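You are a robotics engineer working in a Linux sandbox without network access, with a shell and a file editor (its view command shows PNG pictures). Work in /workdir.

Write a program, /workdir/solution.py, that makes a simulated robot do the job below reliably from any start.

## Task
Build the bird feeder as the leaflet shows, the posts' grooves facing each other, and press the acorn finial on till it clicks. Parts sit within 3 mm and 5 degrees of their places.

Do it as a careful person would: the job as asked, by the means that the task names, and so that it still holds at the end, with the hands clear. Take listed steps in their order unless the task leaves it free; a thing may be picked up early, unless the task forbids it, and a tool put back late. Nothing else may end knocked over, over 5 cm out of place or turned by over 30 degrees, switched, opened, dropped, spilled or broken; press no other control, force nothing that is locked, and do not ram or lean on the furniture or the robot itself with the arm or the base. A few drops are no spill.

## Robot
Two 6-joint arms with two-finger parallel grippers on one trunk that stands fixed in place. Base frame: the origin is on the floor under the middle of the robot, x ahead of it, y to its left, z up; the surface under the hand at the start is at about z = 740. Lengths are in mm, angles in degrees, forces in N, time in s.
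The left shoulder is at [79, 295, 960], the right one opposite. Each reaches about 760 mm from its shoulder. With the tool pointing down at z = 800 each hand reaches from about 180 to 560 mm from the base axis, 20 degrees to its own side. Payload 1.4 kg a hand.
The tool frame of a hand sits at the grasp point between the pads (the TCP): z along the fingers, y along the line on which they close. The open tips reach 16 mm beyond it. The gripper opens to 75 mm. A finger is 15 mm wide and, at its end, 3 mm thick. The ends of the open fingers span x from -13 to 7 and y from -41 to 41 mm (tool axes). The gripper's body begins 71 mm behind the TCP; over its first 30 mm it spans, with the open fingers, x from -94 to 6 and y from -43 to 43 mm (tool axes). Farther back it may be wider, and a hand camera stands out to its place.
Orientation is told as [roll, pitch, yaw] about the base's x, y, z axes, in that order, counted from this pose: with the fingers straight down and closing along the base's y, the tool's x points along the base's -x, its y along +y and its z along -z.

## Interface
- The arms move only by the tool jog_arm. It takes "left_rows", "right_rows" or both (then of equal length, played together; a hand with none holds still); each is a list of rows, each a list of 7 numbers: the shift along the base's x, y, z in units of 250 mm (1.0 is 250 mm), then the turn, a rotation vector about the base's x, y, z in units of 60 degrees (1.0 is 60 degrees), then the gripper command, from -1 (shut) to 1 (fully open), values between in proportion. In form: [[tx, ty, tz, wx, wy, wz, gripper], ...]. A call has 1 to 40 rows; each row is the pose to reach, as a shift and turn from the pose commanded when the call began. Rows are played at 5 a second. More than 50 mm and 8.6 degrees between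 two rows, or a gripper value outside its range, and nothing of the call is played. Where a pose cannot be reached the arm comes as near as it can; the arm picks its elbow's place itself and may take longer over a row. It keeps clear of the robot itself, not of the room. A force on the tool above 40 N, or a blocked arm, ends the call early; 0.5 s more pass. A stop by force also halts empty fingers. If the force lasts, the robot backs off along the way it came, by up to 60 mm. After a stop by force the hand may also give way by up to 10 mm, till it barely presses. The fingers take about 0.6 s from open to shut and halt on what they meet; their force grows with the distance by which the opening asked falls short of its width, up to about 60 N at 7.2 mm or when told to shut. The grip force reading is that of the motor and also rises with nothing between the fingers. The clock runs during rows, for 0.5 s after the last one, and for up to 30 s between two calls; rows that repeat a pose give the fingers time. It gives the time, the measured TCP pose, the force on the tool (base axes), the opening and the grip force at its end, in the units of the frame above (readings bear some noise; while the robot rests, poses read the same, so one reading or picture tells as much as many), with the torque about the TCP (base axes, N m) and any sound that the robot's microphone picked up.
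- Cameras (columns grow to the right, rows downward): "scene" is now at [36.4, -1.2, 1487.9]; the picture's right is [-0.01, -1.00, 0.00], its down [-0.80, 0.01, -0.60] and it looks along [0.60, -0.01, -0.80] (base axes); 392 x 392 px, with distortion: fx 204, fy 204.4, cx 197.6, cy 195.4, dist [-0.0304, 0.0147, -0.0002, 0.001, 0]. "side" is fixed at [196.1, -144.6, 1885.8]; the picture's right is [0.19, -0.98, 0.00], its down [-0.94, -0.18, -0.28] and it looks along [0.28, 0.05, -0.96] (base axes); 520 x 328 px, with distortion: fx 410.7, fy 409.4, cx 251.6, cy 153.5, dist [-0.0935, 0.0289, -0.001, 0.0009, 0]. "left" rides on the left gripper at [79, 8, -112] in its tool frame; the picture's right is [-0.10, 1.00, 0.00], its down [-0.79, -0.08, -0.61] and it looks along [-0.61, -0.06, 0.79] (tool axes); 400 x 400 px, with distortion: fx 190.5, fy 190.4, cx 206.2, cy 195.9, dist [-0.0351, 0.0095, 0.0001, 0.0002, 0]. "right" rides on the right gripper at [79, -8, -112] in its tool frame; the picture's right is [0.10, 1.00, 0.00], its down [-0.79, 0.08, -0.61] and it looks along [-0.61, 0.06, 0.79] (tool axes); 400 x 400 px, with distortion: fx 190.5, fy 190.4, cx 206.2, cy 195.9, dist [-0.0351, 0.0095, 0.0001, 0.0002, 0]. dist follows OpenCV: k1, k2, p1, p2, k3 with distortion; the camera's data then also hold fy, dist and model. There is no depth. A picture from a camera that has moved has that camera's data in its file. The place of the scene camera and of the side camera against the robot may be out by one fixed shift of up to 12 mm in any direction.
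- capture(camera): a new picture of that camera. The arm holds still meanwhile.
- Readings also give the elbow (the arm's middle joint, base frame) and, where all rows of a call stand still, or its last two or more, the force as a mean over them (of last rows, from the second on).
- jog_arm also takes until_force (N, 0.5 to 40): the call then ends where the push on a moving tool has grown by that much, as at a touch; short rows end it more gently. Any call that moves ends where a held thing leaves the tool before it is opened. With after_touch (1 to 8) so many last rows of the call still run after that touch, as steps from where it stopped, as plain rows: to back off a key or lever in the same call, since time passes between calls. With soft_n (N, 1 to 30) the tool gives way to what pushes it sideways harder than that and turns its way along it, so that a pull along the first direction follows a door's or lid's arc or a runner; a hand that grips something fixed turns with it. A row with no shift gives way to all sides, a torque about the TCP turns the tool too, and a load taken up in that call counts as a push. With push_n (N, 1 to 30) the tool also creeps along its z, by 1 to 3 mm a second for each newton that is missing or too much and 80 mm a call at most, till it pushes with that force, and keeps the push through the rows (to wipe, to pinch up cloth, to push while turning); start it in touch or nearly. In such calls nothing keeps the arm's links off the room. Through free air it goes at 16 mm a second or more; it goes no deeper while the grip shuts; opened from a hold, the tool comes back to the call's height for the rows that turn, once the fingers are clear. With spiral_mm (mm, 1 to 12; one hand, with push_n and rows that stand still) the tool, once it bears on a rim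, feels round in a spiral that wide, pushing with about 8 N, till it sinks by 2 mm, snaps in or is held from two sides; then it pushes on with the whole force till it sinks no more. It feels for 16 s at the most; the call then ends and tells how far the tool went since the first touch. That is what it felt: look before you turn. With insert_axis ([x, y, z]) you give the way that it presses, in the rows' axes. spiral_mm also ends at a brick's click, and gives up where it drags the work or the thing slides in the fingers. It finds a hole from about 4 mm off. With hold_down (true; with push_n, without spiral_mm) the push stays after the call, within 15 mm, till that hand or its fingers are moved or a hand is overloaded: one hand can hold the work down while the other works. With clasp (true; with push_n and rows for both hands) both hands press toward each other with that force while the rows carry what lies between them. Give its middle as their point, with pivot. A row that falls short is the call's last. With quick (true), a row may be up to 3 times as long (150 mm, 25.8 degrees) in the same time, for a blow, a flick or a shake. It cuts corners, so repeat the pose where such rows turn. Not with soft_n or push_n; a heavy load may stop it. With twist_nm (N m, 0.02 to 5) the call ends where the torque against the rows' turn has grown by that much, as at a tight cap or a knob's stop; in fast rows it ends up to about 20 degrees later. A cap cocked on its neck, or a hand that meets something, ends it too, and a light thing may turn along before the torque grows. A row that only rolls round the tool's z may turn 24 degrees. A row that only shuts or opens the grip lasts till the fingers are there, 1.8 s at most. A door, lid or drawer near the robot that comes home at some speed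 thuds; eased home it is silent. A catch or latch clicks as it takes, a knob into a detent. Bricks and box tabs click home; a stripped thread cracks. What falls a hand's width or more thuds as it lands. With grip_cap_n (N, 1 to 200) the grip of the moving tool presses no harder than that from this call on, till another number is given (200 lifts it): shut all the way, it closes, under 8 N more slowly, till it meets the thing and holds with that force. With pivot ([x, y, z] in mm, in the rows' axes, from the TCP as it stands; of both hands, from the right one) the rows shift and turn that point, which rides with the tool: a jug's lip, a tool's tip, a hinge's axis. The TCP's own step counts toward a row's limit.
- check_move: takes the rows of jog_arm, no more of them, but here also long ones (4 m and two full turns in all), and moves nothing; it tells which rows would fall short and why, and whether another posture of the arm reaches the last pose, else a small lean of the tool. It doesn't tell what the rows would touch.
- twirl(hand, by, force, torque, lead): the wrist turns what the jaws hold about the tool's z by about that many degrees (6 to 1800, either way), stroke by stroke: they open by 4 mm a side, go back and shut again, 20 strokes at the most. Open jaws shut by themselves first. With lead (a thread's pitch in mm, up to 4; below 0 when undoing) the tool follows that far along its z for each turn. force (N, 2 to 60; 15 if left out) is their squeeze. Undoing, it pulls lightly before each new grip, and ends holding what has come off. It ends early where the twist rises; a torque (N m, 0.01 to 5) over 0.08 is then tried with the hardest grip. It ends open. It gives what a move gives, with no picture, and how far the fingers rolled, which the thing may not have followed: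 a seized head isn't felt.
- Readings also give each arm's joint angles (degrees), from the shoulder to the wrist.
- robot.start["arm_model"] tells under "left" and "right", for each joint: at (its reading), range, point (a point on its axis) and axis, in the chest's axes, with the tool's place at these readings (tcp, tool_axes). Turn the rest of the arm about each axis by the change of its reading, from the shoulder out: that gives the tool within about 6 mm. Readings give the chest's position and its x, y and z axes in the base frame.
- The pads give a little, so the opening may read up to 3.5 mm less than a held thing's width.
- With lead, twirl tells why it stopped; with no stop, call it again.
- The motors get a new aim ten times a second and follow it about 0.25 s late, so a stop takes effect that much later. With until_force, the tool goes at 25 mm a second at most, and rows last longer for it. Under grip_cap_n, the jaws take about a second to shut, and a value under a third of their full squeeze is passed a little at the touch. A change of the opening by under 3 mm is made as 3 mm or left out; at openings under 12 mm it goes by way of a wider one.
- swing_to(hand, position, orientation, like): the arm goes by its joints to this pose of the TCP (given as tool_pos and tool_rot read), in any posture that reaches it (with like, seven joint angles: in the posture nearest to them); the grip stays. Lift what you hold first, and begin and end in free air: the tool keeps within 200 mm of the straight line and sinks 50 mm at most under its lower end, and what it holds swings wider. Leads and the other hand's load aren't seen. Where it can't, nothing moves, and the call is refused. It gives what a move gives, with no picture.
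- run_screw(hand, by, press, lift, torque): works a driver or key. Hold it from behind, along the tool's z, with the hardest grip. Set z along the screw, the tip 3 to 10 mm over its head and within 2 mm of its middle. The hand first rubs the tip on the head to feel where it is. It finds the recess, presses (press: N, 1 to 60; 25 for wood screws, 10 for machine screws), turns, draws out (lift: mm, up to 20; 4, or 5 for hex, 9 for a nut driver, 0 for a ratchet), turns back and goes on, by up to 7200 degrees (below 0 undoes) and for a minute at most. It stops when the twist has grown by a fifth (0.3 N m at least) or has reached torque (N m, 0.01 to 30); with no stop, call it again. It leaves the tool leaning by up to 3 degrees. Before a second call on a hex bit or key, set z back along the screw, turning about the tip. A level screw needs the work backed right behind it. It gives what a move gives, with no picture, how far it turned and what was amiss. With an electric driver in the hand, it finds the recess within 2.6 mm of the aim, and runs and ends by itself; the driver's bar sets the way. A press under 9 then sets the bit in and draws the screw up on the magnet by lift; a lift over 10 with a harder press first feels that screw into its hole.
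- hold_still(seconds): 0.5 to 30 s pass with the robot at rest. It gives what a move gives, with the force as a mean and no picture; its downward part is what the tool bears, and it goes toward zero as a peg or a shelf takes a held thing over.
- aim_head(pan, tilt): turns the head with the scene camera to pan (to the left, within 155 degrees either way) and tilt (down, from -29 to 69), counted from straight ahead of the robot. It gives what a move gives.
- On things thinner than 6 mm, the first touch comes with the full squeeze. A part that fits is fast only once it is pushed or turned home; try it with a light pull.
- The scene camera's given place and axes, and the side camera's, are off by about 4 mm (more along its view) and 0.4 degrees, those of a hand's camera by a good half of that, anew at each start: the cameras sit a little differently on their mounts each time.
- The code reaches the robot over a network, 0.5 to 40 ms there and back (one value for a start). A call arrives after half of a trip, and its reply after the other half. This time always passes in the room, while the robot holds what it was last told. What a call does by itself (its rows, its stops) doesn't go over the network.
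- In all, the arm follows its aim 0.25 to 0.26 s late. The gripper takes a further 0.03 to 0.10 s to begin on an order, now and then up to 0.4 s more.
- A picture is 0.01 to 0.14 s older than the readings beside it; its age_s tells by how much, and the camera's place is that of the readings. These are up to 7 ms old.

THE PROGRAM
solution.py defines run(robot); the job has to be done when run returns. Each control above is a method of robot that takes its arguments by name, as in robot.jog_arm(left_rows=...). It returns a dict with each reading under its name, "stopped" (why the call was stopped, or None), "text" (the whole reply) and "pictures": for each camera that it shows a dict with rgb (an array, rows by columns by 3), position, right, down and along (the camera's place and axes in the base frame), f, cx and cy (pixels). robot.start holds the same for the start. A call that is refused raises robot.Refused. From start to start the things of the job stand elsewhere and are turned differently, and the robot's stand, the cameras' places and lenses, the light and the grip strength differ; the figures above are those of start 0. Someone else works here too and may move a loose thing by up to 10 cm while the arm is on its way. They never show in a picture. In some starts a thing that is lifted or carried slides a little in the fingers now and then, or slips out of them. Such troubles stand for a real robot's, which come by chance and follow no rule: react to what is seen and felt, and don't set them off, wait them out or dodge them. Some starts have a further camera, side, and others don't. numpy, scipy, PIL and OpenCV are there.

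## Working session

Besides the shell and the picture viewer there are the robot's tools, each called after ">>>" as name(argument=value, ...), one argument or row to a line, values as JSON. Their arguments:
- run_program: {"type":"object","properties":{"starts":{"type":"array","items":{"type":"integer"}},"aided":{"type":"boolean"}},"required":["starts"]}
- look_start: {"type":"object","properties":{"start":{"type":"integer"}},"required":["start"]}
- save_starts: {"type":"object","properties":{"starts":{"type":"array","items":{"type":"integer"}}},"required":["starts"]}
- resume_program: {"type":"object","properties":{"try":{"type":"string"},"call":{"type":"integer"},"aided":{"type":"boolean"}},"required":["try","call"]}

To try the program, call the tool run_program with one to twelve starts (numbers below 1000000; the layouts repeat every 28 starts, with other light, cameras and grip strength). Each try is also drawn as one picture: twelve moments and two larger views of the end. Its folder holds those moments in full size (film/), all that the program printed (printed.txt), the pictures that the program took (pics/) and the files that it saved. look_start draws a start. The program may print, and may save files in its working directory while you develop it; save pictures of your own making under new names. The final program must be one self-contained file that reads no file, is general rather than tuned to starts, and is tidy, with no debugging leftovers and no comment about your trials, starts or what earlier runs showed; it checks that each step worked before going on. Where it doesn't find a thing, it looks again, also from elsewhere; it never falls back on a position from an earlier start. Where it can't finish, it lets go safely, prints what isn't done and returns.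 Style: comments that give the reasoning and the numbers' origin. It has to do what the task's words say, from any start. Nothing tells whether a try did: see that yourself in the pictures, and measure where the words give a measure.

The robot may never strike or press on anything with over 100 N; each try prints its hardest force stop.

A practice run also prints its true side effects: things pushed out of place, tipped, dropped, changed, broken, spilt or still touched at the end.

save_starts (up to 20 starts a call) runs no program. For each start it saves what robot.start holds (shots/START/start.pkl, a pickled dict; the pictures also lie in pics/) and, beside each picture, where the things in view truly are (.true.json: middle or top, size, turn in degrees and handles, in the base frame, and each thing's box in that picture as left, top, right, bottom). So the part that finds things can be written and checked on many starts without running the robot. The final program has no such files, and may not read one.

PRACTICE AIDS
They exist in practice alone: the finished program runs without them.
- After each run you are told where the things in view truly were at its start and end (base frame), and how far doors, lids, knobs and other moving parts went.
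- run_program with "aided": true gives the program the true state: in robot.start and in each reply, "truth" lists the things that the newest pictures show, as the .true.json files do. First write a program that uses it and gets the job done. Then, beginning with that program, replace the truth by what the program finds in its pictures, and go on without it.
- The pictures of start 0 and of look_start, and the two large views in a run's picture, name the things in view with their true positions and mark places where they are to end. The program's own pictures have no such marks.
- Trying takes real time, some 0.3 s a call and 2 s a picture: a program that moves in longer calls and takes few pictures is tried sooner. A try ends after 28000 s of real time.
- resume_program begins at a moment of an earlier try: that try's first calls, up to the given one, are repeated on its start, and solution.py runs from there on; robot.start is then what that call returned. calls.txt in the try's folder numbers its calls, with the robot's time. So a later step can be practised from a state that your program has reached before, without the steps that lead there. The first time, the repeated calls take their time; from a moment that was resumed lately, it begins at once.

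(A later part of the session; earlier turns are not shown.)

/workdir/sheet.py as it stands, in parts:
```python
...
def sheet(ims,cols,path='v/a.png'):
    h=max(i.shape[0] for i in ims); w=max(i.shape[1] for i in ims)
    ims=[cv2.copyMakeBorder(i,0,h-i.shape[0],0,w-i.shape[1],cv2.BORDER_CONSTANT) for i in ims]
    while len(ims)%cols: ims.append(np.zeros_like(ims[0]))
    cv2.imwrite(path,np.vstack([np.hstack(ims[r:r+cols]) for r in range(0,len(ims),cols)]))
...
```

```bash
cd /workdir && cat src/90_job.py
```

```text
# ---------------------------------------------------------------------------
# The job, in the leaflet's order.
# ---------------------------------------------------------------------------

TRIES = 9          # at one step
EASY = 1.5         # Planner.reach of a panel's seat, up to which the hand leans by less than 50 degrees


def misfit(part):
    """How far a part is from its seat, as a share of the 3 mm and 5 degrees that the task allows."""
    middle = shift(*part.shape.centre)
    off = difference(part.local @ middle, part.seat.local @ middle)
    return max(np.linalg.norm(off[:3]) / 3, np.linalg.norm(off[3:]) / 5)


class Job(Worker):
    def __init__(self, robot):
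        super().__init__(robot)
        base = self.scene.base
        self.prepared = None    # where the base stood when all was last found within reach
        # In each socket the post's two grooves face the neighbouring sockets.
        self.sockets = [Seat(base, shift(i * SOCKET, j * SOCKET, FLOOR - TENON) @ turn("z", 180 + 90 * k), TENON)
                        for k, (i, j) in enumerate(CORNERS)]

    def free(self, seats, part=None):
        """The seats that no other part stands in."""
        taken = [thing.pose[:3, 3] for thing in self.scene.things if thing.seat and thing is not part]
        return [seat for seat in seats if all(np.linalg.norm(seat.pose[:3, 3] - at) > 10 for at in taken)]

    def sides(self):
        posts = [min(self.scene.posts, key=lambda post: np.linalg.norm(post.pose[:3, 3] - socket.pose[:3, 3]))
                 for socket in self.sockets]
        return [Seat(self.scene.base, SIDES[k], POST_BODY, (posts[k], posts[(k + 1) % 4])) for k in range(4)]

    def stops(self, part):
        """Places where the part can be put down to be taken anew."""
        if part.kind == "post":
            return [way for seat in self.free(self.sockets + self.scene.post_holes, part) for way in seat.turns(90)]
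        if part.kind in PANELS:
            return [way for seat in self.free(self.sides(), part) for way in seat.turns(180)]
        return self.table_stops(part)

    def table_stops(self, part, *keep_free):
        """Open places on the table, also away from the base at these poses."""
        scene = self.scene
        others, body = scene.obstacles(without=[part]), Cluster([(part.shape, np.eye(4))])
        bases = Cluster([(scene.base.shape, pose) for pose in (scene.base.pose, *keep_free)])
        room = {}
        for spot in itertools.product(range(260, 701, 20), range(-500, 501, 20)):
            point = np.array([(*spot, TABLE + 10.0)])
            # The feeder grows tall, so the hand needs more room beside it than beside other things.
            room[spot] = min(scene.inland(point), others.distance(point, 130.0), bases.distance(point, 150.0) - 20)
        # Beyond the part's own size, room counts for more than nearness up to a hand's width.
        least, ample = min(part.shape.radius + 12, 95), max(110, part.shape.radius + 10)
        spots = []
        for spot in sorted(room, key=lambda spot: math.hypot(spot[0] - 420, spot[1] / 2) - 2 * min(room[spot], ample)):
            if room[spot] > least and len(spots) < 8 and all(math.dist(spot, at) > 100 for at in spots):
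                spots.append(spot)
        step = 30 if part.kind == "acorn" else 15 if part.kind == "roof" else 45 if SYMMETRY[part.kind] else 60
        lying = LYING.get(part.kind, np.eye(4))
        poses = [shift(*spot, TABLE) @ turn("z", yaw) @ lying for spot in spots for yaw in range(0, 360, step)]
        return [Seat(None, pose, 0.0) for pose in poses if others.gap(body, pose, 12.0) >= 12]

    def journey(self, part, goals):
        return Planner(self.scene, part, self.shunned).journey(goals, self.stops(part))

    def next_part(self):
        """The part that is to go on next, and the ways in which it may sit."""
        scene, base = self.scene, self.scene.base
        if not scene.cone.fitted:
            return scene.cone, Seat(base, shift(z=FLOOR), 12.0).turns(20)
        posts = [post for post in scene.posts if not post.fitted]
        if posts:
            # The far sockets first, while no other post is in the hand's way.
            sockets = sorted(self.free(self.sockets), key=lambda seat: -math.dist(seat.pose[:2, 3], (60, 200)))
            posts.sort(key=lambda post: math.dist(post.middle[:2], (60, 150)))
            choices = [(post, [socket]) for socket in sockets for post in posts]
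            return next((choice for choice in choices if self.journey(*choice)[0] < math.inf), choices[0])
        panels = [panel for panel in scene.panels if not panel.fitted]
        if panels:
            sides = self.sides()
            free = self.free(sides)
            panels = [panel for panel in panels if panel.kind == panels[0].kind]
            if len(free) == 3:
                free = [side for k, side in enumerate(sides) if sides[k - 2] not in free]
            costs = {(panel, side): self.journey(panel, side.turns(180))[0] for panel in panels for side in free}
            # The hardest side first, while the others can still serve as stops. Its twin must suit the opposite one.
            side = max(free, key=lambda side: min(costs[panel, side] for panel in panels))
            opposite = sides[sides.index(side) - 2]
            totals = {panel: costs[panel, side] + sum(min(costs.get((twin, opposite), 0), 50) for twin in panels
                                                      if twin is not panel) for panel in panels}
            return min(panels, key=totals.get), side.turns(180)
        if not scene.frame.fitted:
            return scene.frame, Seat(base, shift(z=FLOOR + POST_BODY), 11.0, scene.posts).turns(90)
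        if not scene.roof.fitted:
            return scene.roof, Seat(scene.frame, shift(z=FRAME_THICK - ROOF_PLUG), ROOF_PLUG).turns(90)
        if not scene.cupola.fitted:
            return scene.cupola, Seat(scene.roof, shift(z=ROOF_BLOCK[1]), ROOF_PIN_TOP - ROOF_BLOCK[1]).turns(20)
        high = ROOF_BLOCK[1] + CUPOLA_HIGH
        return scene.acorn, Seat(scene.roof, shift(z=high), ROOF_PIN_TOP - high).turns(15)

    def persist(self, step, *arguments):
        """Do a step; where it fails, put right what is amiss and do it again."""
        scene, missing, failure = self.scene, [], None
        for _ in range(TRIES):
            try:
                missing += [thing for thing in scene.loose
                            if thing.missed > 1 and not thing.fitted and thing not in missing]
                while missing:
                    self.recover(missing[-1])
                    missing.pop().missed = 0
                return step(*arguments)
            except Trouble as trouble:
                print("Trying again, as", trouble)
                failure = trouble
                if isinstance(trouble, Missing) and trouble.thing not in missing:
                    missing.append(trouble.thing)
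        raise failure

    def bring(self, part, goals):
        """Carry a part to one of the goals, by way of stops if need be, and anew if it sits badly there."""
        arrivals = 0
        for _ in range(8):
            if part.seat in goals:
                arrivals += 1
                if not part.seat.depth or part.kind == "acorn" or misfit(part) < 1 or arrivals == 3:
                    return
            cost, legs = self.journey(part, goals)
            if cost < math.inf:
                _, arm, grip, seat = legs[0]
                if arm.load is not part:
                    self.pick(arm, part, grip)
                try:
                    self.seat(arm, seat)
                except Jammed:
                    self.lay_down(part)
                    raise
            elif not (self.lay_down(part)
                      or self.slide_base(self.base_seats(), lambda: self.journey(part, goals)[0] < math.inf)):
                if self.scene.least_gap == TIGHT:
                    break
                self.scene.least_gap = TIGHT
        raise Trouble(f"no hand can bring the {part.kind} to its place")

    def lay_down(self, part):
        """Put down a part that may lie askew in the fingers, unless it would topple. Tells whether it did."""
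        for arm in self.scene.arms:
            if arm.load is part and part.kind not in ("post", *PANELS):
                self.put_down(arm)
                return arm.load is None
        return False

    def strain(self, pose):
        """How hard the hardest side would be to reach with a panel, were the base at this pose."""
        planner = Planner(self.scene, self.scene.panels[0])
        grips = [grip for grip in grips_for("wall", False) if not grip.cost]
        # The hand that is far from the rack gets a panel only by way of a stop.
        arms = list(zip(self.nearest_arms(self.scene.panel_rack.middle), (0.0, 0.5)))
        return max(min((planner.reach(arm, grip, seat) or (6.0,))[0] + extra for arm, extra in arms for grip in grips)
                   for seat in (Seat(None, pose @ side, POST_BODY) for side in SIDES))

    def base_seats(self, without=()):
        """Places to which the base can be slid, the best first. They cost the effort, less the strain saved."""
        scene, base = self.scene, self.scene.base
        others = scene.obstacles(without=[base, *scene.riders(base), *without])
        body = Cluster([(base.shape, np.eye(4))])
        room, strain = others.gap(body, base.pose, 30.0) - 2, self.strain(base.pose)
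        weight = 0.3 if all(panel.fitted for panel in scene.panels) else 4.0
        seats = []
        for x, y, yaw in itertools.product((40, 0, -25, -50, -80, -120, -160), (-120, -60, -30, 0, 30, 60, 120),
                                           range(-45, 46, 15)):
            pose, effort = shift(x, y) @ base.pose @ turn("z", yaw), math.hypot(x, y, 2 * yaw) / 70
            way = (blend(base.pose, pose, share) for share in np.linspace(0, 1, int(3.5 * effort) + 2)[1:-1])
            if (effort and scene.inland(carry(pose, base.shape.corners)) > 5 and others.gap(body, pose, 30.0) > room
                    and all(others.gap(body, step, 14.0) > min(room, 12) for step in way)):
                seats.append(Seat(None, pose, 0.0, cost=weight * (self.strain(pose) - strain) + effort))
        return sorted(seats, key=lambda seat: seat.cost)

    def slide_base(self, seats, wanted=lambda: True):
        """Slide the base to the first of the seats at which wanted() would hold. Tells whether there is one."""
        base = self.scene.base
        planner, here = Planner(self.scene, base, self.shunned), base.local
        for seat in seats:
            _, arm, grip, _ = planner.carry(planner.origin, [seat])
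            if arm and planner.room(arm, grip, Seat(None, blend(here, seat.pose, 0.5), 0.0)) < math.inf:
                base.local = seat.pose
                good, base.local = wanted(), here
                if good:
                    self.drag(arm, base, grip, seat)
                    return True
        return False

    def ease_base(self):
        """Draw the base nearer, or turn it, if one of its sides is hard to reach."""
        scene, base = self.scene, self.scene.base
        if self.strain(base.pose) < EASY:
            return
        small = scene.acorn, scene.cupola
        seats, best = self.base_seats(), self.base_seats(small)[:1]
        if best and best[0].cost + 2.5 < min([0.0] + [seat.cost for seat in seats]):
            there = Cluster([(base.shape, best[0].pose)])
            for part in small:
                if there.distance(part.middle[None], 70.0) < 70:
                    self.set_aside(part, best[0].pose)
            seats = self.base_seats()
        self.slide_base([seat for seat in seats if seat.cost < -0.5])

    def set_aside(self, part, *keep_free):
        """Lay a part in an open place, if a hand can. Tells whether it did."""
        stops = self.table_stops(part, *keep_free)
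        if self.journey(part, stops)[0] == math.inf:
            return False
        self.bring(part, stops)
        return True

    def fetch(self, part):
        """Take a part from behind the base now, if the feeder would later bar the way to it."""
        def ease(*to_come):
            planner = Planner(self.scene, part, to_come=[(SHAPES[kind], self.scene.base.pose) for kind in to_come])
            return planner.carry(planner.origin, [planner.origin])[0]

        def movable():
            planner = Planner(self.scene, part)
            return ease() < 8 and planner.carry(planner.origin, self.table_stops(part))[0] < math.inf

        if ease("feeder") > 6 and not self.set_aside(part):
            self.slide_base(self.base_seats()[:80], lambda: ease("feeder") < 6 or movable())
            if ease("feeder") > 6:
                self.set_aside(part)

    def prepare(self):
        """Bring all that is still needed within reach, before the feeder grows."""
        scene = self.scene
        if not all(panel.fitted for panel in scene.panels):
            self.ease_base()
        if self.prepared is None and not self.examine(scene.acorn, attitudes("acorn")):
            raise Missing(scene.acorn)
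        self.prepared = scene.base.middle
        for part in (scene.acorn, scene.cupola, scene.frame):
            if not part.fitted:
                self.fetch(part)
        self.prepared = scene.base.middle

    def fit_next(self):
        part, goals = self.next_part()
        self.scene.clicked = False
        self.persist(self.bring, part, goals)
        part.fitted, self.scene.least_gap = True, ROOMY

    def build(self):
        scene = self.scene
        if not scene.base.found:
            self.persist(self.survey)
        while not scene.acorn.fitted:
            if scene.cone.fitted and (self.prepared is None or math.dist(self.prepared, scene.base.middle) > 25):
                self.persist(self.prepare)
            self.fit_next()
        self.persist(self.press, scene.acorn)

    def undone(self):
        scene = self.scene
        parts = [scene.cone, *scene.posts, *scene.panels, scene.frame, scene.roof, scene.cupola, scene.acorn]
        return [part.kind for part in parts if not part.fitted] + ["the acorn's click"] * (not scene.clicked)

    def put_down(self, arm):
        """Leave what the hand holds in any safe place: where it came from, or on the table."""
        part = arm.load
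        # After a slide the fingers may stand out under the part, so that it has to drop a few mm.
        on_table = [[Seat(None, shift(z=up) @ seat.pose, 0.0) for seat in self.table_stops(part)] for up in (0, 6, 12)]
        for seats in (self.stops(part), part.haunts, *on_table):
            with contextlib.suppress(Trouble):
                seat = arm.load and Planner(self.scene, part).carry(None, seats)[3]
                if seat:
                    self.seat(arm, seat)

    def withdraw(self):
        for arm in self.scene.arms:
            if arm.load:
                self.put_down(arm)
            with contextlib.suppress(Trouble):
                self.park(arm)


def run(robot):
    job = Job(robot)
    try:
        job.build()
        print("The feeder is built, and the acorn has clicked.")
    except (Trouble, robot.Refused, np.linalg.LinAlgError, cv2.error) as trouble:
        print(f"Giving up, as {trouble}. Not done:", ", ".join(job.undone()))
    finally:
        job.withdraw()
```

```bash
cd /workdir && cat src/85_skills.py
```

```text
# ---------------------------------------------------------------------------
# Skills: find things, pick a part up, seat it, press it, drag the base.
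# ---------------------------------------------------------------------------

SLIDE = np.array([4.0, 0.2, 4.0, 0.4, 5.0, 0.4])   # how a part may have slid between the pads, in the tool's axes
BUMP = ON_TABLE * 5                                # how a touch may have moved a thing on the table
MISFIT = np.array([2.0, 2.0, 5.0, 3.0, 3.0, 3.0])  # how a part may sit that has not gone home
MOVED = 140.0                                      # someone may move a thing by 100 mm


class Worker:
    def __init__(self, robot):
        self.robot, self.scene = robot, Scene(robot)
        self.shunned = []   # the (arm, grip) of each pick that failed

    def other(self, arm):
        return self.scene.arms[arm is self.scene.left]

    def park(self, arm):
        """Beside the table, where the arm hides nothing from the head."""
        read = joint_angles(arm.side, shift(210, 510 * arm.side, 1010) @ turn("z", 55 * arm.side) @ TOOL_DOWN)
        if np.abs(read - arm.read).max() > 6:
            arm.travel(read)

    def rise(self, arm):
        """Straight up, as the way to the side may no longer be free."""
        for up in (110, 70, 40):
            if arm.pose[2, 3] < TABLE + 280 - up and arm.solve(shift(z=up) @ arm.pose) is not None:
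                arm.line(shift(z=up) @ arm.pose, 25)
                break

    def nearest_arms(self, point):
        return sorted(self.scene.arms, key=lambda arm: (arm.load is not None, -arm.side * point[1]))

    def view_of(self, arm, point, probes, distance, **options):
        """A picture of a place, taken by this hand; None if it can't get there."""
        scene = self.scene
        self.park(self.other(arm))
        read = scene.vantage(arm, point, distance, probes, **options)
        if read is None:
            return None
        arm.travel(read)
        return scene.look(arm)

    def close_views(self, thing, distance=220, arms=None, margin=35.0):
        """Pictures of a thing, each from another side."""
        directions = []
        for arm in 2 * list(arms or self.nearest_arms(thing.middle)):
            view = self.view_of(arm, thing.middle, carry(thing.pose, thing.shape.corners), distance, margin=margin,
                                unlike=directions, hidden=[thing, *self.scene.riders(thing)])
            if view:
                directions.append(arm.pose[:3, :3] @ SIGHT_LINE)
                yield view

    def wide_views(self, centre):
        """Pictures to search in: the head's, then the hands' from over a place, and from all over the table."""
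        scene = self.scene
        for arm in scene.arms:
            self.park(arm)
        yield scene.look()
        spots = [(x, y, TABLE) for y in (0, -300, 300) for x in (380, 620)]
        for spot in np.array(spots if centre is None else [centre, *spots]):
            for arm in self.nearest_arms(spot):
                view = self.view_of(arm, spot, spot + square(60, 15), 340, margin=70.0)
                if view:
                    yield view

    def survey(self):
        scene = self.scene
        view = next(self.wide_views(None))
        scene.note_table(view)
        for thing in scene.loose:
            scene.find(view, thing)
        # Large things first and from high up: the hands are not yet where they seem to be.
        for arm, things in ((scene.right, (scene.frame, scene.base)), (scene.left, (scene.panel_rack, scene.base))):
            for thing in things:
                for view in itertools.islice(self.close_views(thing, 330, [arm], 60.0), int(thing.found)):
                    scene.study(view)
        for thing in scene.loose:
            if not thing.found and thing is not scene.leaflet:
                self.relocate(thing)

    def relocate(self, thing):
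        """Search for a thing on the table, and make sure of it from close by."""
        scene = self.scene
        centre, ways = thing.middle if thing.found else None, attitudes(thing.kind)
        if thing.found and scene.riders(thing):
            ways = [turn("z", heading(thing.pose) + yaw) for yaw in (0, 10, -10, 20, -20, 30, -30, 40, -40)]
        places = []
        for view in self.wide_views(centre):
            scene.study(view, but=[thing, *scene.riders(thing)])
            if thing.found and scene.find(view, thing, ways, centre, MOVED) or scene.find(view, thing, ways):
                if self.examine(thing, ways) or any(math.dist(thing.middle, place) < 10 for place in places):
                    return
                places.append(thing.middle)
        raise Trouble(f"the {thing.kind} is not to be found")

    def examine(self, thing, ways):
        """Find a thing anew from close by; the head sees too little of how it is turned."""
        scene = self.scene
        for view in itertools.islice(self.close_views(thing, 140 + thing.shape.radius), 2):
            scene.study(view, but=[thing, *scene.riders(thing)])
            if scene.find(view, thing, ways, thing.middle, 20):
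                return True
        return False

    def regard(self, view, thing, slack):
        """Learn from a picture, and tell whether the thing is in its place (None: it does not show)."""
        scene, root = self.scene, thing.root
        if root is not thing and scene.confirm(view, root, BUMP, shift(*root.middle)) is False:
            raise Missing(root)
        scene.study(view, but=[thing, *scene.riders(thing)])
        return scene.confirm(view, thing, slack, shift(*thing.middle))

    def grasp(self, arm, part, grip):
        """Close the fingers on a part, with two looks on the way."""
        scene = self.scene
        self.park(self.other(arm))
        arm.opening = grip.opening
        if np.linalg.norm(part.doubt(arm.tool, shift(*part.middle))[:3]) > 3:
            for view in itertools.islice(self.close_views(part, arms=[arm]), 1):
                if self.regard(view, part, BUMP) is False:
                    raise Missing(part)

        def hand(back):
            return shift(z=-1.5 * grip.low) @ part.pose @ grip.pose @ shift(z=-back)

        read = arm.solve(hand(BACK_OFF))
        if read is None:
            raise Trouble(f"the {part.kind} is out of reach")
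        arm.travel(read)
        for back, within in ((18, 3.0), (0, (2.2, 2.2, 1.6 if grip.low else 2.2))):
            if self.regard(scene.look(arm), part, 0.6 * BUMP) is False:
                raise Missing(part)
            arm.settle(hand(back), grip.point, within)
        arm.set_opening(0)
        # The pads give by about 1.5 mm.
        if abs(arm.gap + 1.5 - grip.width) > min(3.5 if grip.true else 8.0, grip.width / 2):
            self.let_go(arm, grip)
            raise Missing(part)

    def let_go(self, arm, grip):
        arm.load = None
        arm.set_opening(grip.opening)
        arm.line(arm.pose @ shift(z=-BACK_OFF))

    def pick(self, arm, part, grip):
        self.shunned.append((arm, grip))
        self.grasp(arm, part, grip)
        self.shunned.pop()
        pads, depth = arm.pose @ shift(*grip.point), part.seat.depth if part.seat else 0.0
        part.haunts = [Seat(part.parent, part.local, depth)] if depth else []
        arm.load, arm.grip, part.seat, part.fell = part, grip, None, False
        # The pads centre the part and square it up; along them it stays where it was.
        part.hang_on(arm.tool)
        part.loosen((0.4, 2.0, 0.4, 2.0, 0.7, 2.0), pads)
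        if grip.true:
            part.pin(arm.tool, arm.pose @ inverse(grip.pose), (FREE, 0.3, FREE, 0.6, FREE, 0.6), pads)
        arm.line(shift(z=depth + HOVER) @ arm.pose, 8)

    def watch(self, arm, seat, view):
        """Learn from a picture of the held part and its seat. Tells whether both were seen."""
        scene, part = self.scene, arm.load
        root = seat.parent and seat.parent.root
        there = not root or scene.confirm(view, root, BUMP, shift(*root.middle))
        if there is False:
            raise Missing(root)
        scene.study(view, but=[part])
        pads = arm.pose @ shift(*arm.grip.point)
        return bool(there and scene.confirm(view, part, SLIDE, pads, (1.0, 2.5)))

    def second_look(self, arm, seat, directions):
        """Let the other hand look at part and seat from the side, unlike the directions tried, which it adds to."""
        scene, other, part = self.scene, self.other(arm), arm.load
        probes = np.vstack([carry(part.pose, part.shape.corners), carry(seat.pose, part.shape.corners)])
        unlike = [arm.pose[:3, :3] @ SIGHT_LINE] + [part.pose[:3, 0]] * (part.kind in PANELS)
        for _ in range(2):
            read = scene.vantage(other, part.pose[:3, 3], 240, probes, unlike + directions, [part], 45)
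            if read is None:
                break
            other.travel(read)
            directions.append(other.pose[:3, :3] @ SIGHT_LINE)
            if self.watch(arm, seat, scene.look(other)):
                break

    def line_up(self, arm, fitting, unsure):
        """Bring the held part close over its seat, till a last look finds its foot within 5 mm of the earlier ones."""
        part, seat, directions = arm.load, fitting.seat, []
        # The hand that holds it sees a panel only edge on, and the acorn too small to tell how far off it is.
        unsure = unsure or part.kind in (*PANELS, "acorn") or part.doubt(seat.parent, part.pose)[:3].max() > 1.2
        for again in range(3):
            if again:
                fitting.lift()
            if again or unsure:
                self.second_look(arm, seat, directions)
            foot = part.local[:3, 3].copy()
            arm.settle(fitting.tool(14), foot, 3.5)
            self.watch(arm, seat, self.scene.look(arm))
            if math.dist(foot, part.local[:3, 3]) < 5:
                break

    def lead_in(self, arm, fitting, seen):
        """Get the held part's foot into its seat, aimed ever farther aside, and with new looks after three misses."""
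        for attempt in range(12):
            if attempt % 3 == 0:
                if attempt:
                    fitting.lift()
                self.line_up(arm, fitting, attempt or not seen)
            if fitting.enter(self.scene.rng.normal(0, min(attempt // 2, 3) * 0.4, 2)):
                return
        raise Jammed(f"the {arm.load.kind} does not go in")

    def seat(self, arm, seat):
        scene, part, fitting = self.scene, arm.load, Fitting(arm, seat)
        self.park(self.other(arm))
        read = arm.solve(fitting.tool(HOVER))
        if read is None:
            raise Trouble(f"the {part.kind}'s place is out of reach")
        arm.travel(read)
        part.haunts = [seat] * bool(seat.depth) + part.haunts[-1:]
        seen = self.watch(arm, seat, scene.look(arm))
        try:
            if seat.depth:
                self.lead_in(arm, fitting, seen)
            if not fitting.lower():
                raise Jammed(f"the {part.kind} does not go home")
        except Jammed:
            fitting.lift()
            raise
        part.seat = seat
        part.put(seat.parent, seat.local, PLAY[part.kind] if seat.depth else 0.6 * BUMP)
        self.let_go(arm, arm.grip)
        self.verify(arm, part)

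    def verify(self, arm, part):
        """See that a part that was let go is still there."""
        scene, other = self.scene, self.other(arm)
        views = (scene.look(eyes) for eyes in ([other] if part.kind in PANELS else [arm]))
        for view in itertools.chain(views, itertools.islice(self.close_views(part, arms=[arm]), 2)):
            if self.regard(view, part, MISFIT):
                return
        raise Missing(part)

    def sits_in(self, part, seat):
        """Look whether a part is in this seat, or nearly."""
        part.put(seat.parent, seat.local, PLAY[part.kind])
        part.seat = seat
        return any(self.regard(view, part, 2 * MISFIT) for view in itertools.islice(self.close_views(part), 2))

    def lies_on(self, part, support):
        """Look whether a part has fallen onto this low thing."""
        scene = self.scene
        for view in self.close_views(support):
            scene.study(view, but=[part])
            if scene.find(view, part, None, support.middle, support.shape.radius, support):
                # It takes pictures from two sides to tell how it rests there.
                seen = [self.regard(close, part, MISFIT) for close in itertools.islice(self.close_views(part), 2)]
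                if any(seen):
                    # It cannot have sunk in, and the fingertips need all the room that there is.
                    gap = Cluster([(support.shape, np.eye(4))]).gap(Cluster([(part.shape, np.eye(4))]), part.local, 0)
                    part.local = shift(z=min(-gap, 2.0)) @ part.local
                    return True
        return False

    def recover(self, thing):
        """Find a thing that is not where it should be."""
        for arm in self.scene.arms:
            if arm.load is thing:
                thing.hang_on(None)
                arm.load, thing.fell = None, True
                arm.set_opening(arm.grip.opening)
            self.rise(arm)
        last = thing.pose
        if not thing.haunts and thing.seat and thing.seat.depth:
            thing.haunts = [thing.seat]
        if any(self.sits_in(thing, seat) for seat in thing.haunts):
            return
        thing.put(None, last, np.zeros(6))
        if thing.kind in PANELS:
            # A panel that lies flat is wider than the fingers open.
            raise Trouble(f"a {thing.kind} is in none of the slots that it could be in")
        thing.seat, thing.grooves = None, np.zeros(4)
        for support in self.scene.loose if thing.fell else ():
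            # A part may bounce or roll on by some 50 mm.
            near = math.dist(support.middle[:2], last[:2, 3]) < support.shape.radius + 50
            if near and support.kind in TOPS and support is not thing and not support.parent:
                if self.lies_on(thing, support):
                    return
                thing.put(None, last, np.zeros(6))
        self.relocate(thing)

    def press(self, part):
        """Take the standing part anew, as steeply as an arm can, and push it down till it clicks."""
        scene = self.scene
        if scene.clicked:
            return
        planner = Planner(scene, part, self.shunned)
        _, arm, grip, _ = planner.carry(planner.origin, [planner.origin])
        if arm is None:
            raise Trouble(f"no hand can press the {part.kind}")
        self.shunned.append((arm, grip))
        self.grasp(arm, part, grip)
        pose = arm.pose
        # Such catches take 25 N at most, and the joints' friction eats a few more.
        for force in (12, 20, 27, 33):
            arm.stroke([(pose, -force * UP, 6), (pose, -force * UP, 3)], grip.point)
            arm.stroke([(pose, NO_FORCE, 3)], grip.point)
            if scene.clicked:
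                break
        self.let_go(arm, grip)
        if not scene.clicked:
            raise Trouble(f"the {part.kind} does not click")
        self.verify(arm, part)

    def drag(self, arm, thing, grip, seat):
        """Slide a thing over the table, against a friction of about half its weight."""
        friction = 0.45 * sum(WEIGHTS[member.kind] for member in (thing, *self.scene.riders(thing)))
        self.grasp(arm, thing, grip)
        start, held = thing.pose, inverse(thing.pose) @ arm.pose
        way = (seat.pose - start)[:3, 3]
        for _ in range(3):
            pull, rows = friction * way / max(np.linalg.norm(way), 15), int(np.linalg.norm(way) / 6) + 8
            arm.stroke([(seat.pose @ held, pull, rows), (seat.pose @ held, NO_FORCE, 2)], grip.point)
            way = (seat.pose - arm.pose @ inverse(held))[:3, 3] * (1, 1, 0)
            if np.linalg.norm(way) < 10:
                break
        end = arm.pose @ inverse(held)
        thing.put(None, shift(*end[:2, 3], TABLE) @ turn("z", heading(end)), BUMP)
        self.let_go(arm, grip)
        self.verify(arm, thing)
```

```bash
cd /workdir && ls runs/051_start201/pics | grep png | tail -42 | tr '\n' ' '; cat sheet.py | head -40; cat dbg.py; cat prog.py
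```

```text
331_right.png 337_right.png 339_right.png 348_right.png 350_right.png 354_right.png 361_right.png 363_right.png 368_right.png 371_right.png 373_right.png 384_scene.png 387_right.png 389_right.png 394_right.png 403_right.png 407_right.png 409_right.png 412_right.png 415_scene.png 417_right.png 419_right.png 421_right.png 431_scene.png 433_right.png 436_right.png 439_scene.png 441_right.png 443_right.png 446_scene.png 448_right.png 450_right.png 453_scene.png 455_right.png 457_right.png 461_right.png 464_scene.png 466_right.png 468_right.png 471_scene.png 473_right.png 475_right.png import pickle,cv2,numpy as np,sys
def sheet(ims,cols,path='v/a.png'):
    h=max(i.shape[0] for i in ims); w=max(i.shape[1] for i in ims)
    ims=[cv2.copyMakeBorder(i,0,h-i.shape[0],0,w-i.shape[1],cv2.BORDER_CONSTANT) for i in ims]
    while len(ims)%cols: ims.append(np.zeros_like(ims[0]))
    cv2.imwrite(path,np.vstack([np.hstack(ims[r:r+cols]) for r in range(0,len(ims),cols)]))
def crop(rgb,box,s,label=None,flip=True):
    x0,y0,x1,y1=box
    im=rgb[y0:y1,x0:x1,::-1]
    if flip: im=im[::-1,::-1]
    im=cv2.resize(np.ascontiguousarray(im),None,fx=s,fy=s,interpolation=cv2.INTER_CUBIC)
    if label is not None: cv2.putText(im,str(label),(3,18),0,0.6,(0,255,255),2)
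    return im


# ===== practice harness (never in the final program) =====
import pickle, time, sys, traceback
np.set_printoptions(precision=1, suppress=True, linewidth=200)
LOG = []
class Tap:
    def __init__(s, robot):
        s.robot, s.start, s.Refused, s.calls, s.t, s.npic, s.last = robot, robot.start, robot.Refused, 0, 0.0, 0, robot.start
    def __getattr__(s, name):
        if name.startswith('__') or name == 'robot': raise AttributeError(name)
        def call(**k):
            r = getattr(s.robot, name)(**k); s.calls += 1; s.npic += name == 'capture'
            if 't' in r: s.t = r['t']; s.last = r
            LOG.append((name, k, r))
            notes = [x for x in r['text'].split('\n') if any(w in x.lower() for w in ('sound', 'click', 'thud', 'reach', 'slid', 'left the', 'heard', 'spiral'))]
            if r.get('stopped') or notes: say('   !!', r.get('stopped'), notes)
            return r
        return call
    def __getstate__(s): return {}
TAP = None
OUT = open('log.txt', 'w')
def say(*a): print('%4d %6.1f' % (TAP.calls, TAP.t), *a, file=OUT, flush=True)
def safe(f, *a, **k):
    try: f(*a, **k)
    except Exception as e: say('HOOK Error', repr(e))
def wrap(cls, name, before=None, after=None):
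    f = getattr(cls, name)
    def g(*a, **k):
        if before: safe(before, *a, **k)
        r = f(*a, **k)
        if after: safe(after, r, *a, **k)
        return r
    setattr(cls, name, g)
CTX = {}
def rel():
    if 'seat' not in CTX: return ''
    arm, part, grip, seat = CTX['seat']
    d = difference(inverse(seat.pose) @ part.pose, np.eye(4))
    return 'rel %s %s F %s gap %.1f' % (d[:3], d[3:], np.array(TAP.last[arm.name + '_ft_force']), arm.gap)
wrap(Arm, 'line', after=lambda r, arm, pose, *a, **k: say('  line', arm.name[0], 'miss', arm.miss(pose, (0, 0, 0))[:3], rel(), '' if r else 'STOPPED'))
wrap(Arm, 'travel', after=lambda r, arm, goal: say(' travel', arm.name[0], arm.pose[:3, 3], 'q', arm.read, 'err', goal - arm.read))
wrap(Arm, 'set_opening', after=lambda r, arm, o, **k: say('  grip', o, 'gap', arm.gap, rel()))
SHOTS = []; MOVES = []
def _shot(view, sc):
    pts = []
    for t in sc.things:
        if t.found and sc.size_in(view, t) > 9:
            o = Outline(view.picture, view.camera.pose, [(t.shape, t.pose)], *sc.blockers(view.camera, [t]), spacing=4)
            if o.length: pts.append((o.pixels.astype(np.float32), t in view.seen))
    return pts
def _study(r, sc, view, *a, **k):
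    say('  pic %d' % view.n, ' '.join('%s:%d/%.2f/%.0f' % (t.kind[:5], s.length, s.edge_share, s.surprise) for t, s in view.seen.items() if s.length > 150 or t.parent is not None and isinstance(t.parent, Node) and not isinstance(t.parent, Thing)), rel())
    SHOTS[view.n][2] = _shot(view, sc)
    for arm in sc.arms:
        if view.camera is arm.camera: MOVES.append(dict(n=view.n, side=arm.side, motors=arm.chain.motors, read=arm.read, camera=arm.camera.pose, slop=arm.tool.local, mount=arm.camera.local, load=arm.load and arm.load.kind, seen={t.kind: s.length for t, s in view.seen.items()}, doubt=arm.camera.doubt(sc.base, arm.pose), base=sc.base.pose))
wrap(Scene, 'study', after=_study)
def _look(view, sc, arm=None):
    view.n = len(SHOTS); SHOTS.append([TAP.calls, list(LOG[-1][2]['pictures'].items())[0], []])
wrap(Scene, 'look', after=_look)
LAST = []
wrap(Scene, 'sight', after=lambda r, *a, **k: LAST.append(r))
def _confirm(r, sc, view, thing, *a, **k):
    s = view.seen.get(thing) or LAST[-1]; LAST.clear()
    d = ''
    if 'seat' in CTX and thing is CTX['seat'][1]: d = 'doubt %s' % thing.doubt(CTX['seat'][3].parent, shift(*thing.pose[:3, 3])).round(1).tolist()
    say('  confirm', thing.kind, r, '%d/%.2f/%.2f/%.0f' % (s.length, s.edge_share, s.colour_share, s.surprise) if s else '', rel() if d else '', d)
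    SHOTS[view.n][2] = _shot(view, sc)
wrap(Scene, 'confirm', after=_confirm)
wrap(Node, 'loosen', before=lambda n, sp, fr=None: sys._getframe(2).f_code.co_name == 'confirm' and say('  SHIFTED', n.kind))
wrap(Scene, 'find', after=lambda r, sc, view, t, *a, **k: (say('  find', t.kind, r, t.middle, '%.0f' % heading(t.pose)), SHOTS[view.n].__setitem__(2, _shot(view, sc))))
wrap(Worker, 'pick', before=lambda w, arm, part, grip, *a, **k: say('PICK', part.kind, arm.name, 'tilt %.0f' % angle_between(grip.pose[:3, 2], -UP), part.middle))
wrap(Worker, 'seat', before=lambda w, arm, seat: (CTX.__setitem__('seat', (arm, arm.load, arm.grip, seat)), say('SEAT', arm.load.kind, seat.pose[:3, 3])), after=lambda *a, **k: (say('SEATED', rel()), CTX.clear()))
wrap(Fitting, 'stroke', after=lambda r, f, legs, corner=(0, 0): say('  stroke', r, 'corner', carry(inverse(f.seat.pose) @ f.part.pose, (*corner, 0)) - (*corner, f.seat.depth), rel()))
wrap(Fitting, 'enter', after=lambda r, f, aside: say(' ENTER', f.part.kind, r, aside))
wrap(Fitting, 'lower', after=lambda r, f: say(' LOWER', f.part.kind, r))
wrap(Worker, 'second_look', before=lambda *a: say(' SECOND LOOK'))
wrap(Worker, 'relocate', before=lambda w, t: say('RELOCATE', t.kind))
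_print = print
def print(*a, **k):
    if a and isinstance(a[0], str) and a[0] == 'Trying again, as':
        say('TROUBLE', a[1]); CTX.clear(); pickle.dump((TAP.calls, JOB[0]), open('tr_%d.pkl' % TAP.calls, 'wb')); a = (TAP.calls, a[1])
    _print(*a, **k)
JOB = []
wrap(Job, 'persist', before=lambda w, *a: JOB.__setitem__(slice(None), [w]))
wrap(Worker, 'drag', before=lambda w, arm, t, g, s: say('DRAG', arm.name, t.pose[:3, 3], '%.0f' % heading(t.pose), '->', s.pose[:3, 3], '%.0f' % heading(s.pose)), after=lambda r, w, arm, t, g, s: say('DRAGGED', t.pose[:3, 3], '%.0f' % heading(t.pose)))
wrap(Worker, 'press', before=lambda w, p: say('PRESS'), after=lambda r, w, p: say('PRESSED', w.scene.clicked))
wrap(Fitting, 'sweep', before=lambda *a: say('  sweep'))
wrap(Worker, 'survey', after=lambda r, w: say('TINTS', [(p.kind, len(p.tints), round(float(np.median(p.tints or 9)), 2), p.middle[:2].round()) for p in w.scene.panels]))
wrap(Fitting, 'touch', before=lambda *a: say('  touch'))
wrap(Job, 'fit_next', after=lambda r, w: checkpoint(w, '%02d' % sum(t.fitted for t in w.scene.things)))
wrap(Worker, 'survey', after=lambda r, w: checkpoint(w, '00'))
import types
_m = types.ModuleType('solmod'); sys.modules['solmod'] = _m
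for _k, _v in list(globals().items()):
    if isinstance(_v, type) and _v.__module__ == __name__: _v.__module__ = 'solmod'; setattr(_m, _k, _v)
def checkpoint(obj, name):
    pickle.dump((TAP.calls, obj), open('ck_%s.pkl' % name, 'wb')); say('CHECKPOINT', name)
    open('ck_%s.key' % name, 'w').write(_key(TAP.last))
def _key(r): return str([list(np.round(r[k], 0)) for k in ('left_tool_pos', 'right_tool_pos', 'left_tool_rot', 'right_tool_rot')])
def job_for(robot):
    import glob
    if robot.start['t'] < 1: return Job(robot)
    def far(f): return np.abs(np.array(eval(open(f).read(), {'np': np})) - np.array(eval(_key(robot.start), {'np': np}))).sum()
    f = min(sorted(glob.glob('/workdir/runs/*/ck_*.key'))[::-1], key=far); print('resumed', f, far(f))
    w = restore(f[:-3] + 'pkl'); w.scene.take(robot.start); return w
def restore(path):
    calls, w = pickle.load(open(path, 'rb')); TAP.calls = calls
    w.robot = w.scene.robot = TAP
    for a in w.scene.arms: a.robot = TAP
    w.scene.__dict__.setdefault('least_gap', ROOMY); w.scene.__dict__.setdefault('balances', {})
    if not hasattr(w.scene, 'table_top'):
        P = Picture(pickle.load(open(path.rsplit('/', 1)[0] + '/shots.pkl', 'rb'))[0][1][1])
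        w.scene.note_table(View(P, types.SimpleNamespace(pose=P.reported)))
    return w
wrap(Worker, 'recover', before=lambda w, t: say('RECOVER', t.kind, t.missed))
wrap(Worker, 'sits_in', after=lambda r, w, t, s: say('RECOVER sits', t.kind, r, s.pose[:3, 3]))
wrap(Worker, 'verify', after=lambda r, w, arm, t: t.seat and t.seat.depth and say('  misfit %.2f' % misfit(t), 'RECOVER' * int(misfit(t) > 0.8)))
real_run = run
def run(robot):
    global TAP
    TAP = Tap(robot); t0 = time.time(); c0 = time.process_time()
    try: practice(TAP)
    except Exception: traceback.print_exc(file=OUT); print(traceback.format_exc()[-400:])
    finally:
        print('calls', TAP.calls, 'pics', TAP.npic, 'sim %.0f real %.0f cpu %.0f' % (TAP.t, time.time() - t0, time.process_time() - c0)); OUT.flush()
        pickle.dump(MOVES, open('moves.pkl', 'wb'))
        pickle.dump(SHOTS, open('shots.pkl', 'wb'))
        pickle.dump([(n, k, {a: b for a, b in r.items() if a != 'pictures'}) for n, k, r in LOG], open('calls.pkl', 'wb'))
def practice(robot):
    job = job_for(robot)
    globals()['Job'], real = (lambda robot: job), Job
    try: real_run(robot)
    finally: globals()['Job'] = real
```

```bash
cd /workdir && python3 - <<'E'
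import cv2, numpy as np
from sheet import sheet
names="339_right 361_right 363_right 368_right 371_right 373_right 387_right 389_right 394_right 403_right 407_right 409_right 412_right 417_right 419_right 421_right 433_right 436_right 441_right 443_right".split()
ims=[]
for n in names:
    im=cv2.imread(f'runs/051_start201/pics/{n}.png')[::-1,::-1]
    im=cv2.resize(np.ascontiguousarray(im),(300,300),interpolation=cv2.INTER_AREA)
    cv2.putText(im,n,(3,18),0,0.6,(0,255,255),2); ims.append(im)
sheet(ims,5)
E
cat src/20_shapes.py | grep -n -i -B2 -A14 "acorn" | head -150
```

```text
165-        "cupola": Shape("green").lathe([(28, 0), (28, 9), (6, CUPOLA_HIGH)], creases=(0, 1))
166-                                .loop(circle(4.4, CUPOLA_HIGH, 12)),
167:        "acorn": Shape("red").lathe([(11, 0), (11, 10), (8.4, 13), (12, 20), (11.3, 26), (2, 36)], creases=(0,)),
168-        # The whole, as it will stand, with 12 mm to spare.
169-        "feeder": Shape("cedar").box(75, 0, 120).box(92, 120, 160).box(55, 160, 230),
170-        "post rack": Shape("pale").prism(square(120, 0, 30), square(120, TOPS["post rack"], 30)),
171-        "panel rack": Shape("pale").prism(square(120, 0, 55), square(120, TOPS["panel rack"], 55)),
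172-        "leaflet": Shape("paper").prism(square(96, 0, 210), square(1, 265, 210, (38, 0))),
173-    }
174-
175-
176-SHAPES = make_shapes()
177-
178-
179-def make_finger(sign):
180-    """One finger in the tool's axes with its pad at y = 0, as the other hand's camera shows it."""
181-    # Per height z: the rear edge's x, and the thickness at the front and at the rear.
```

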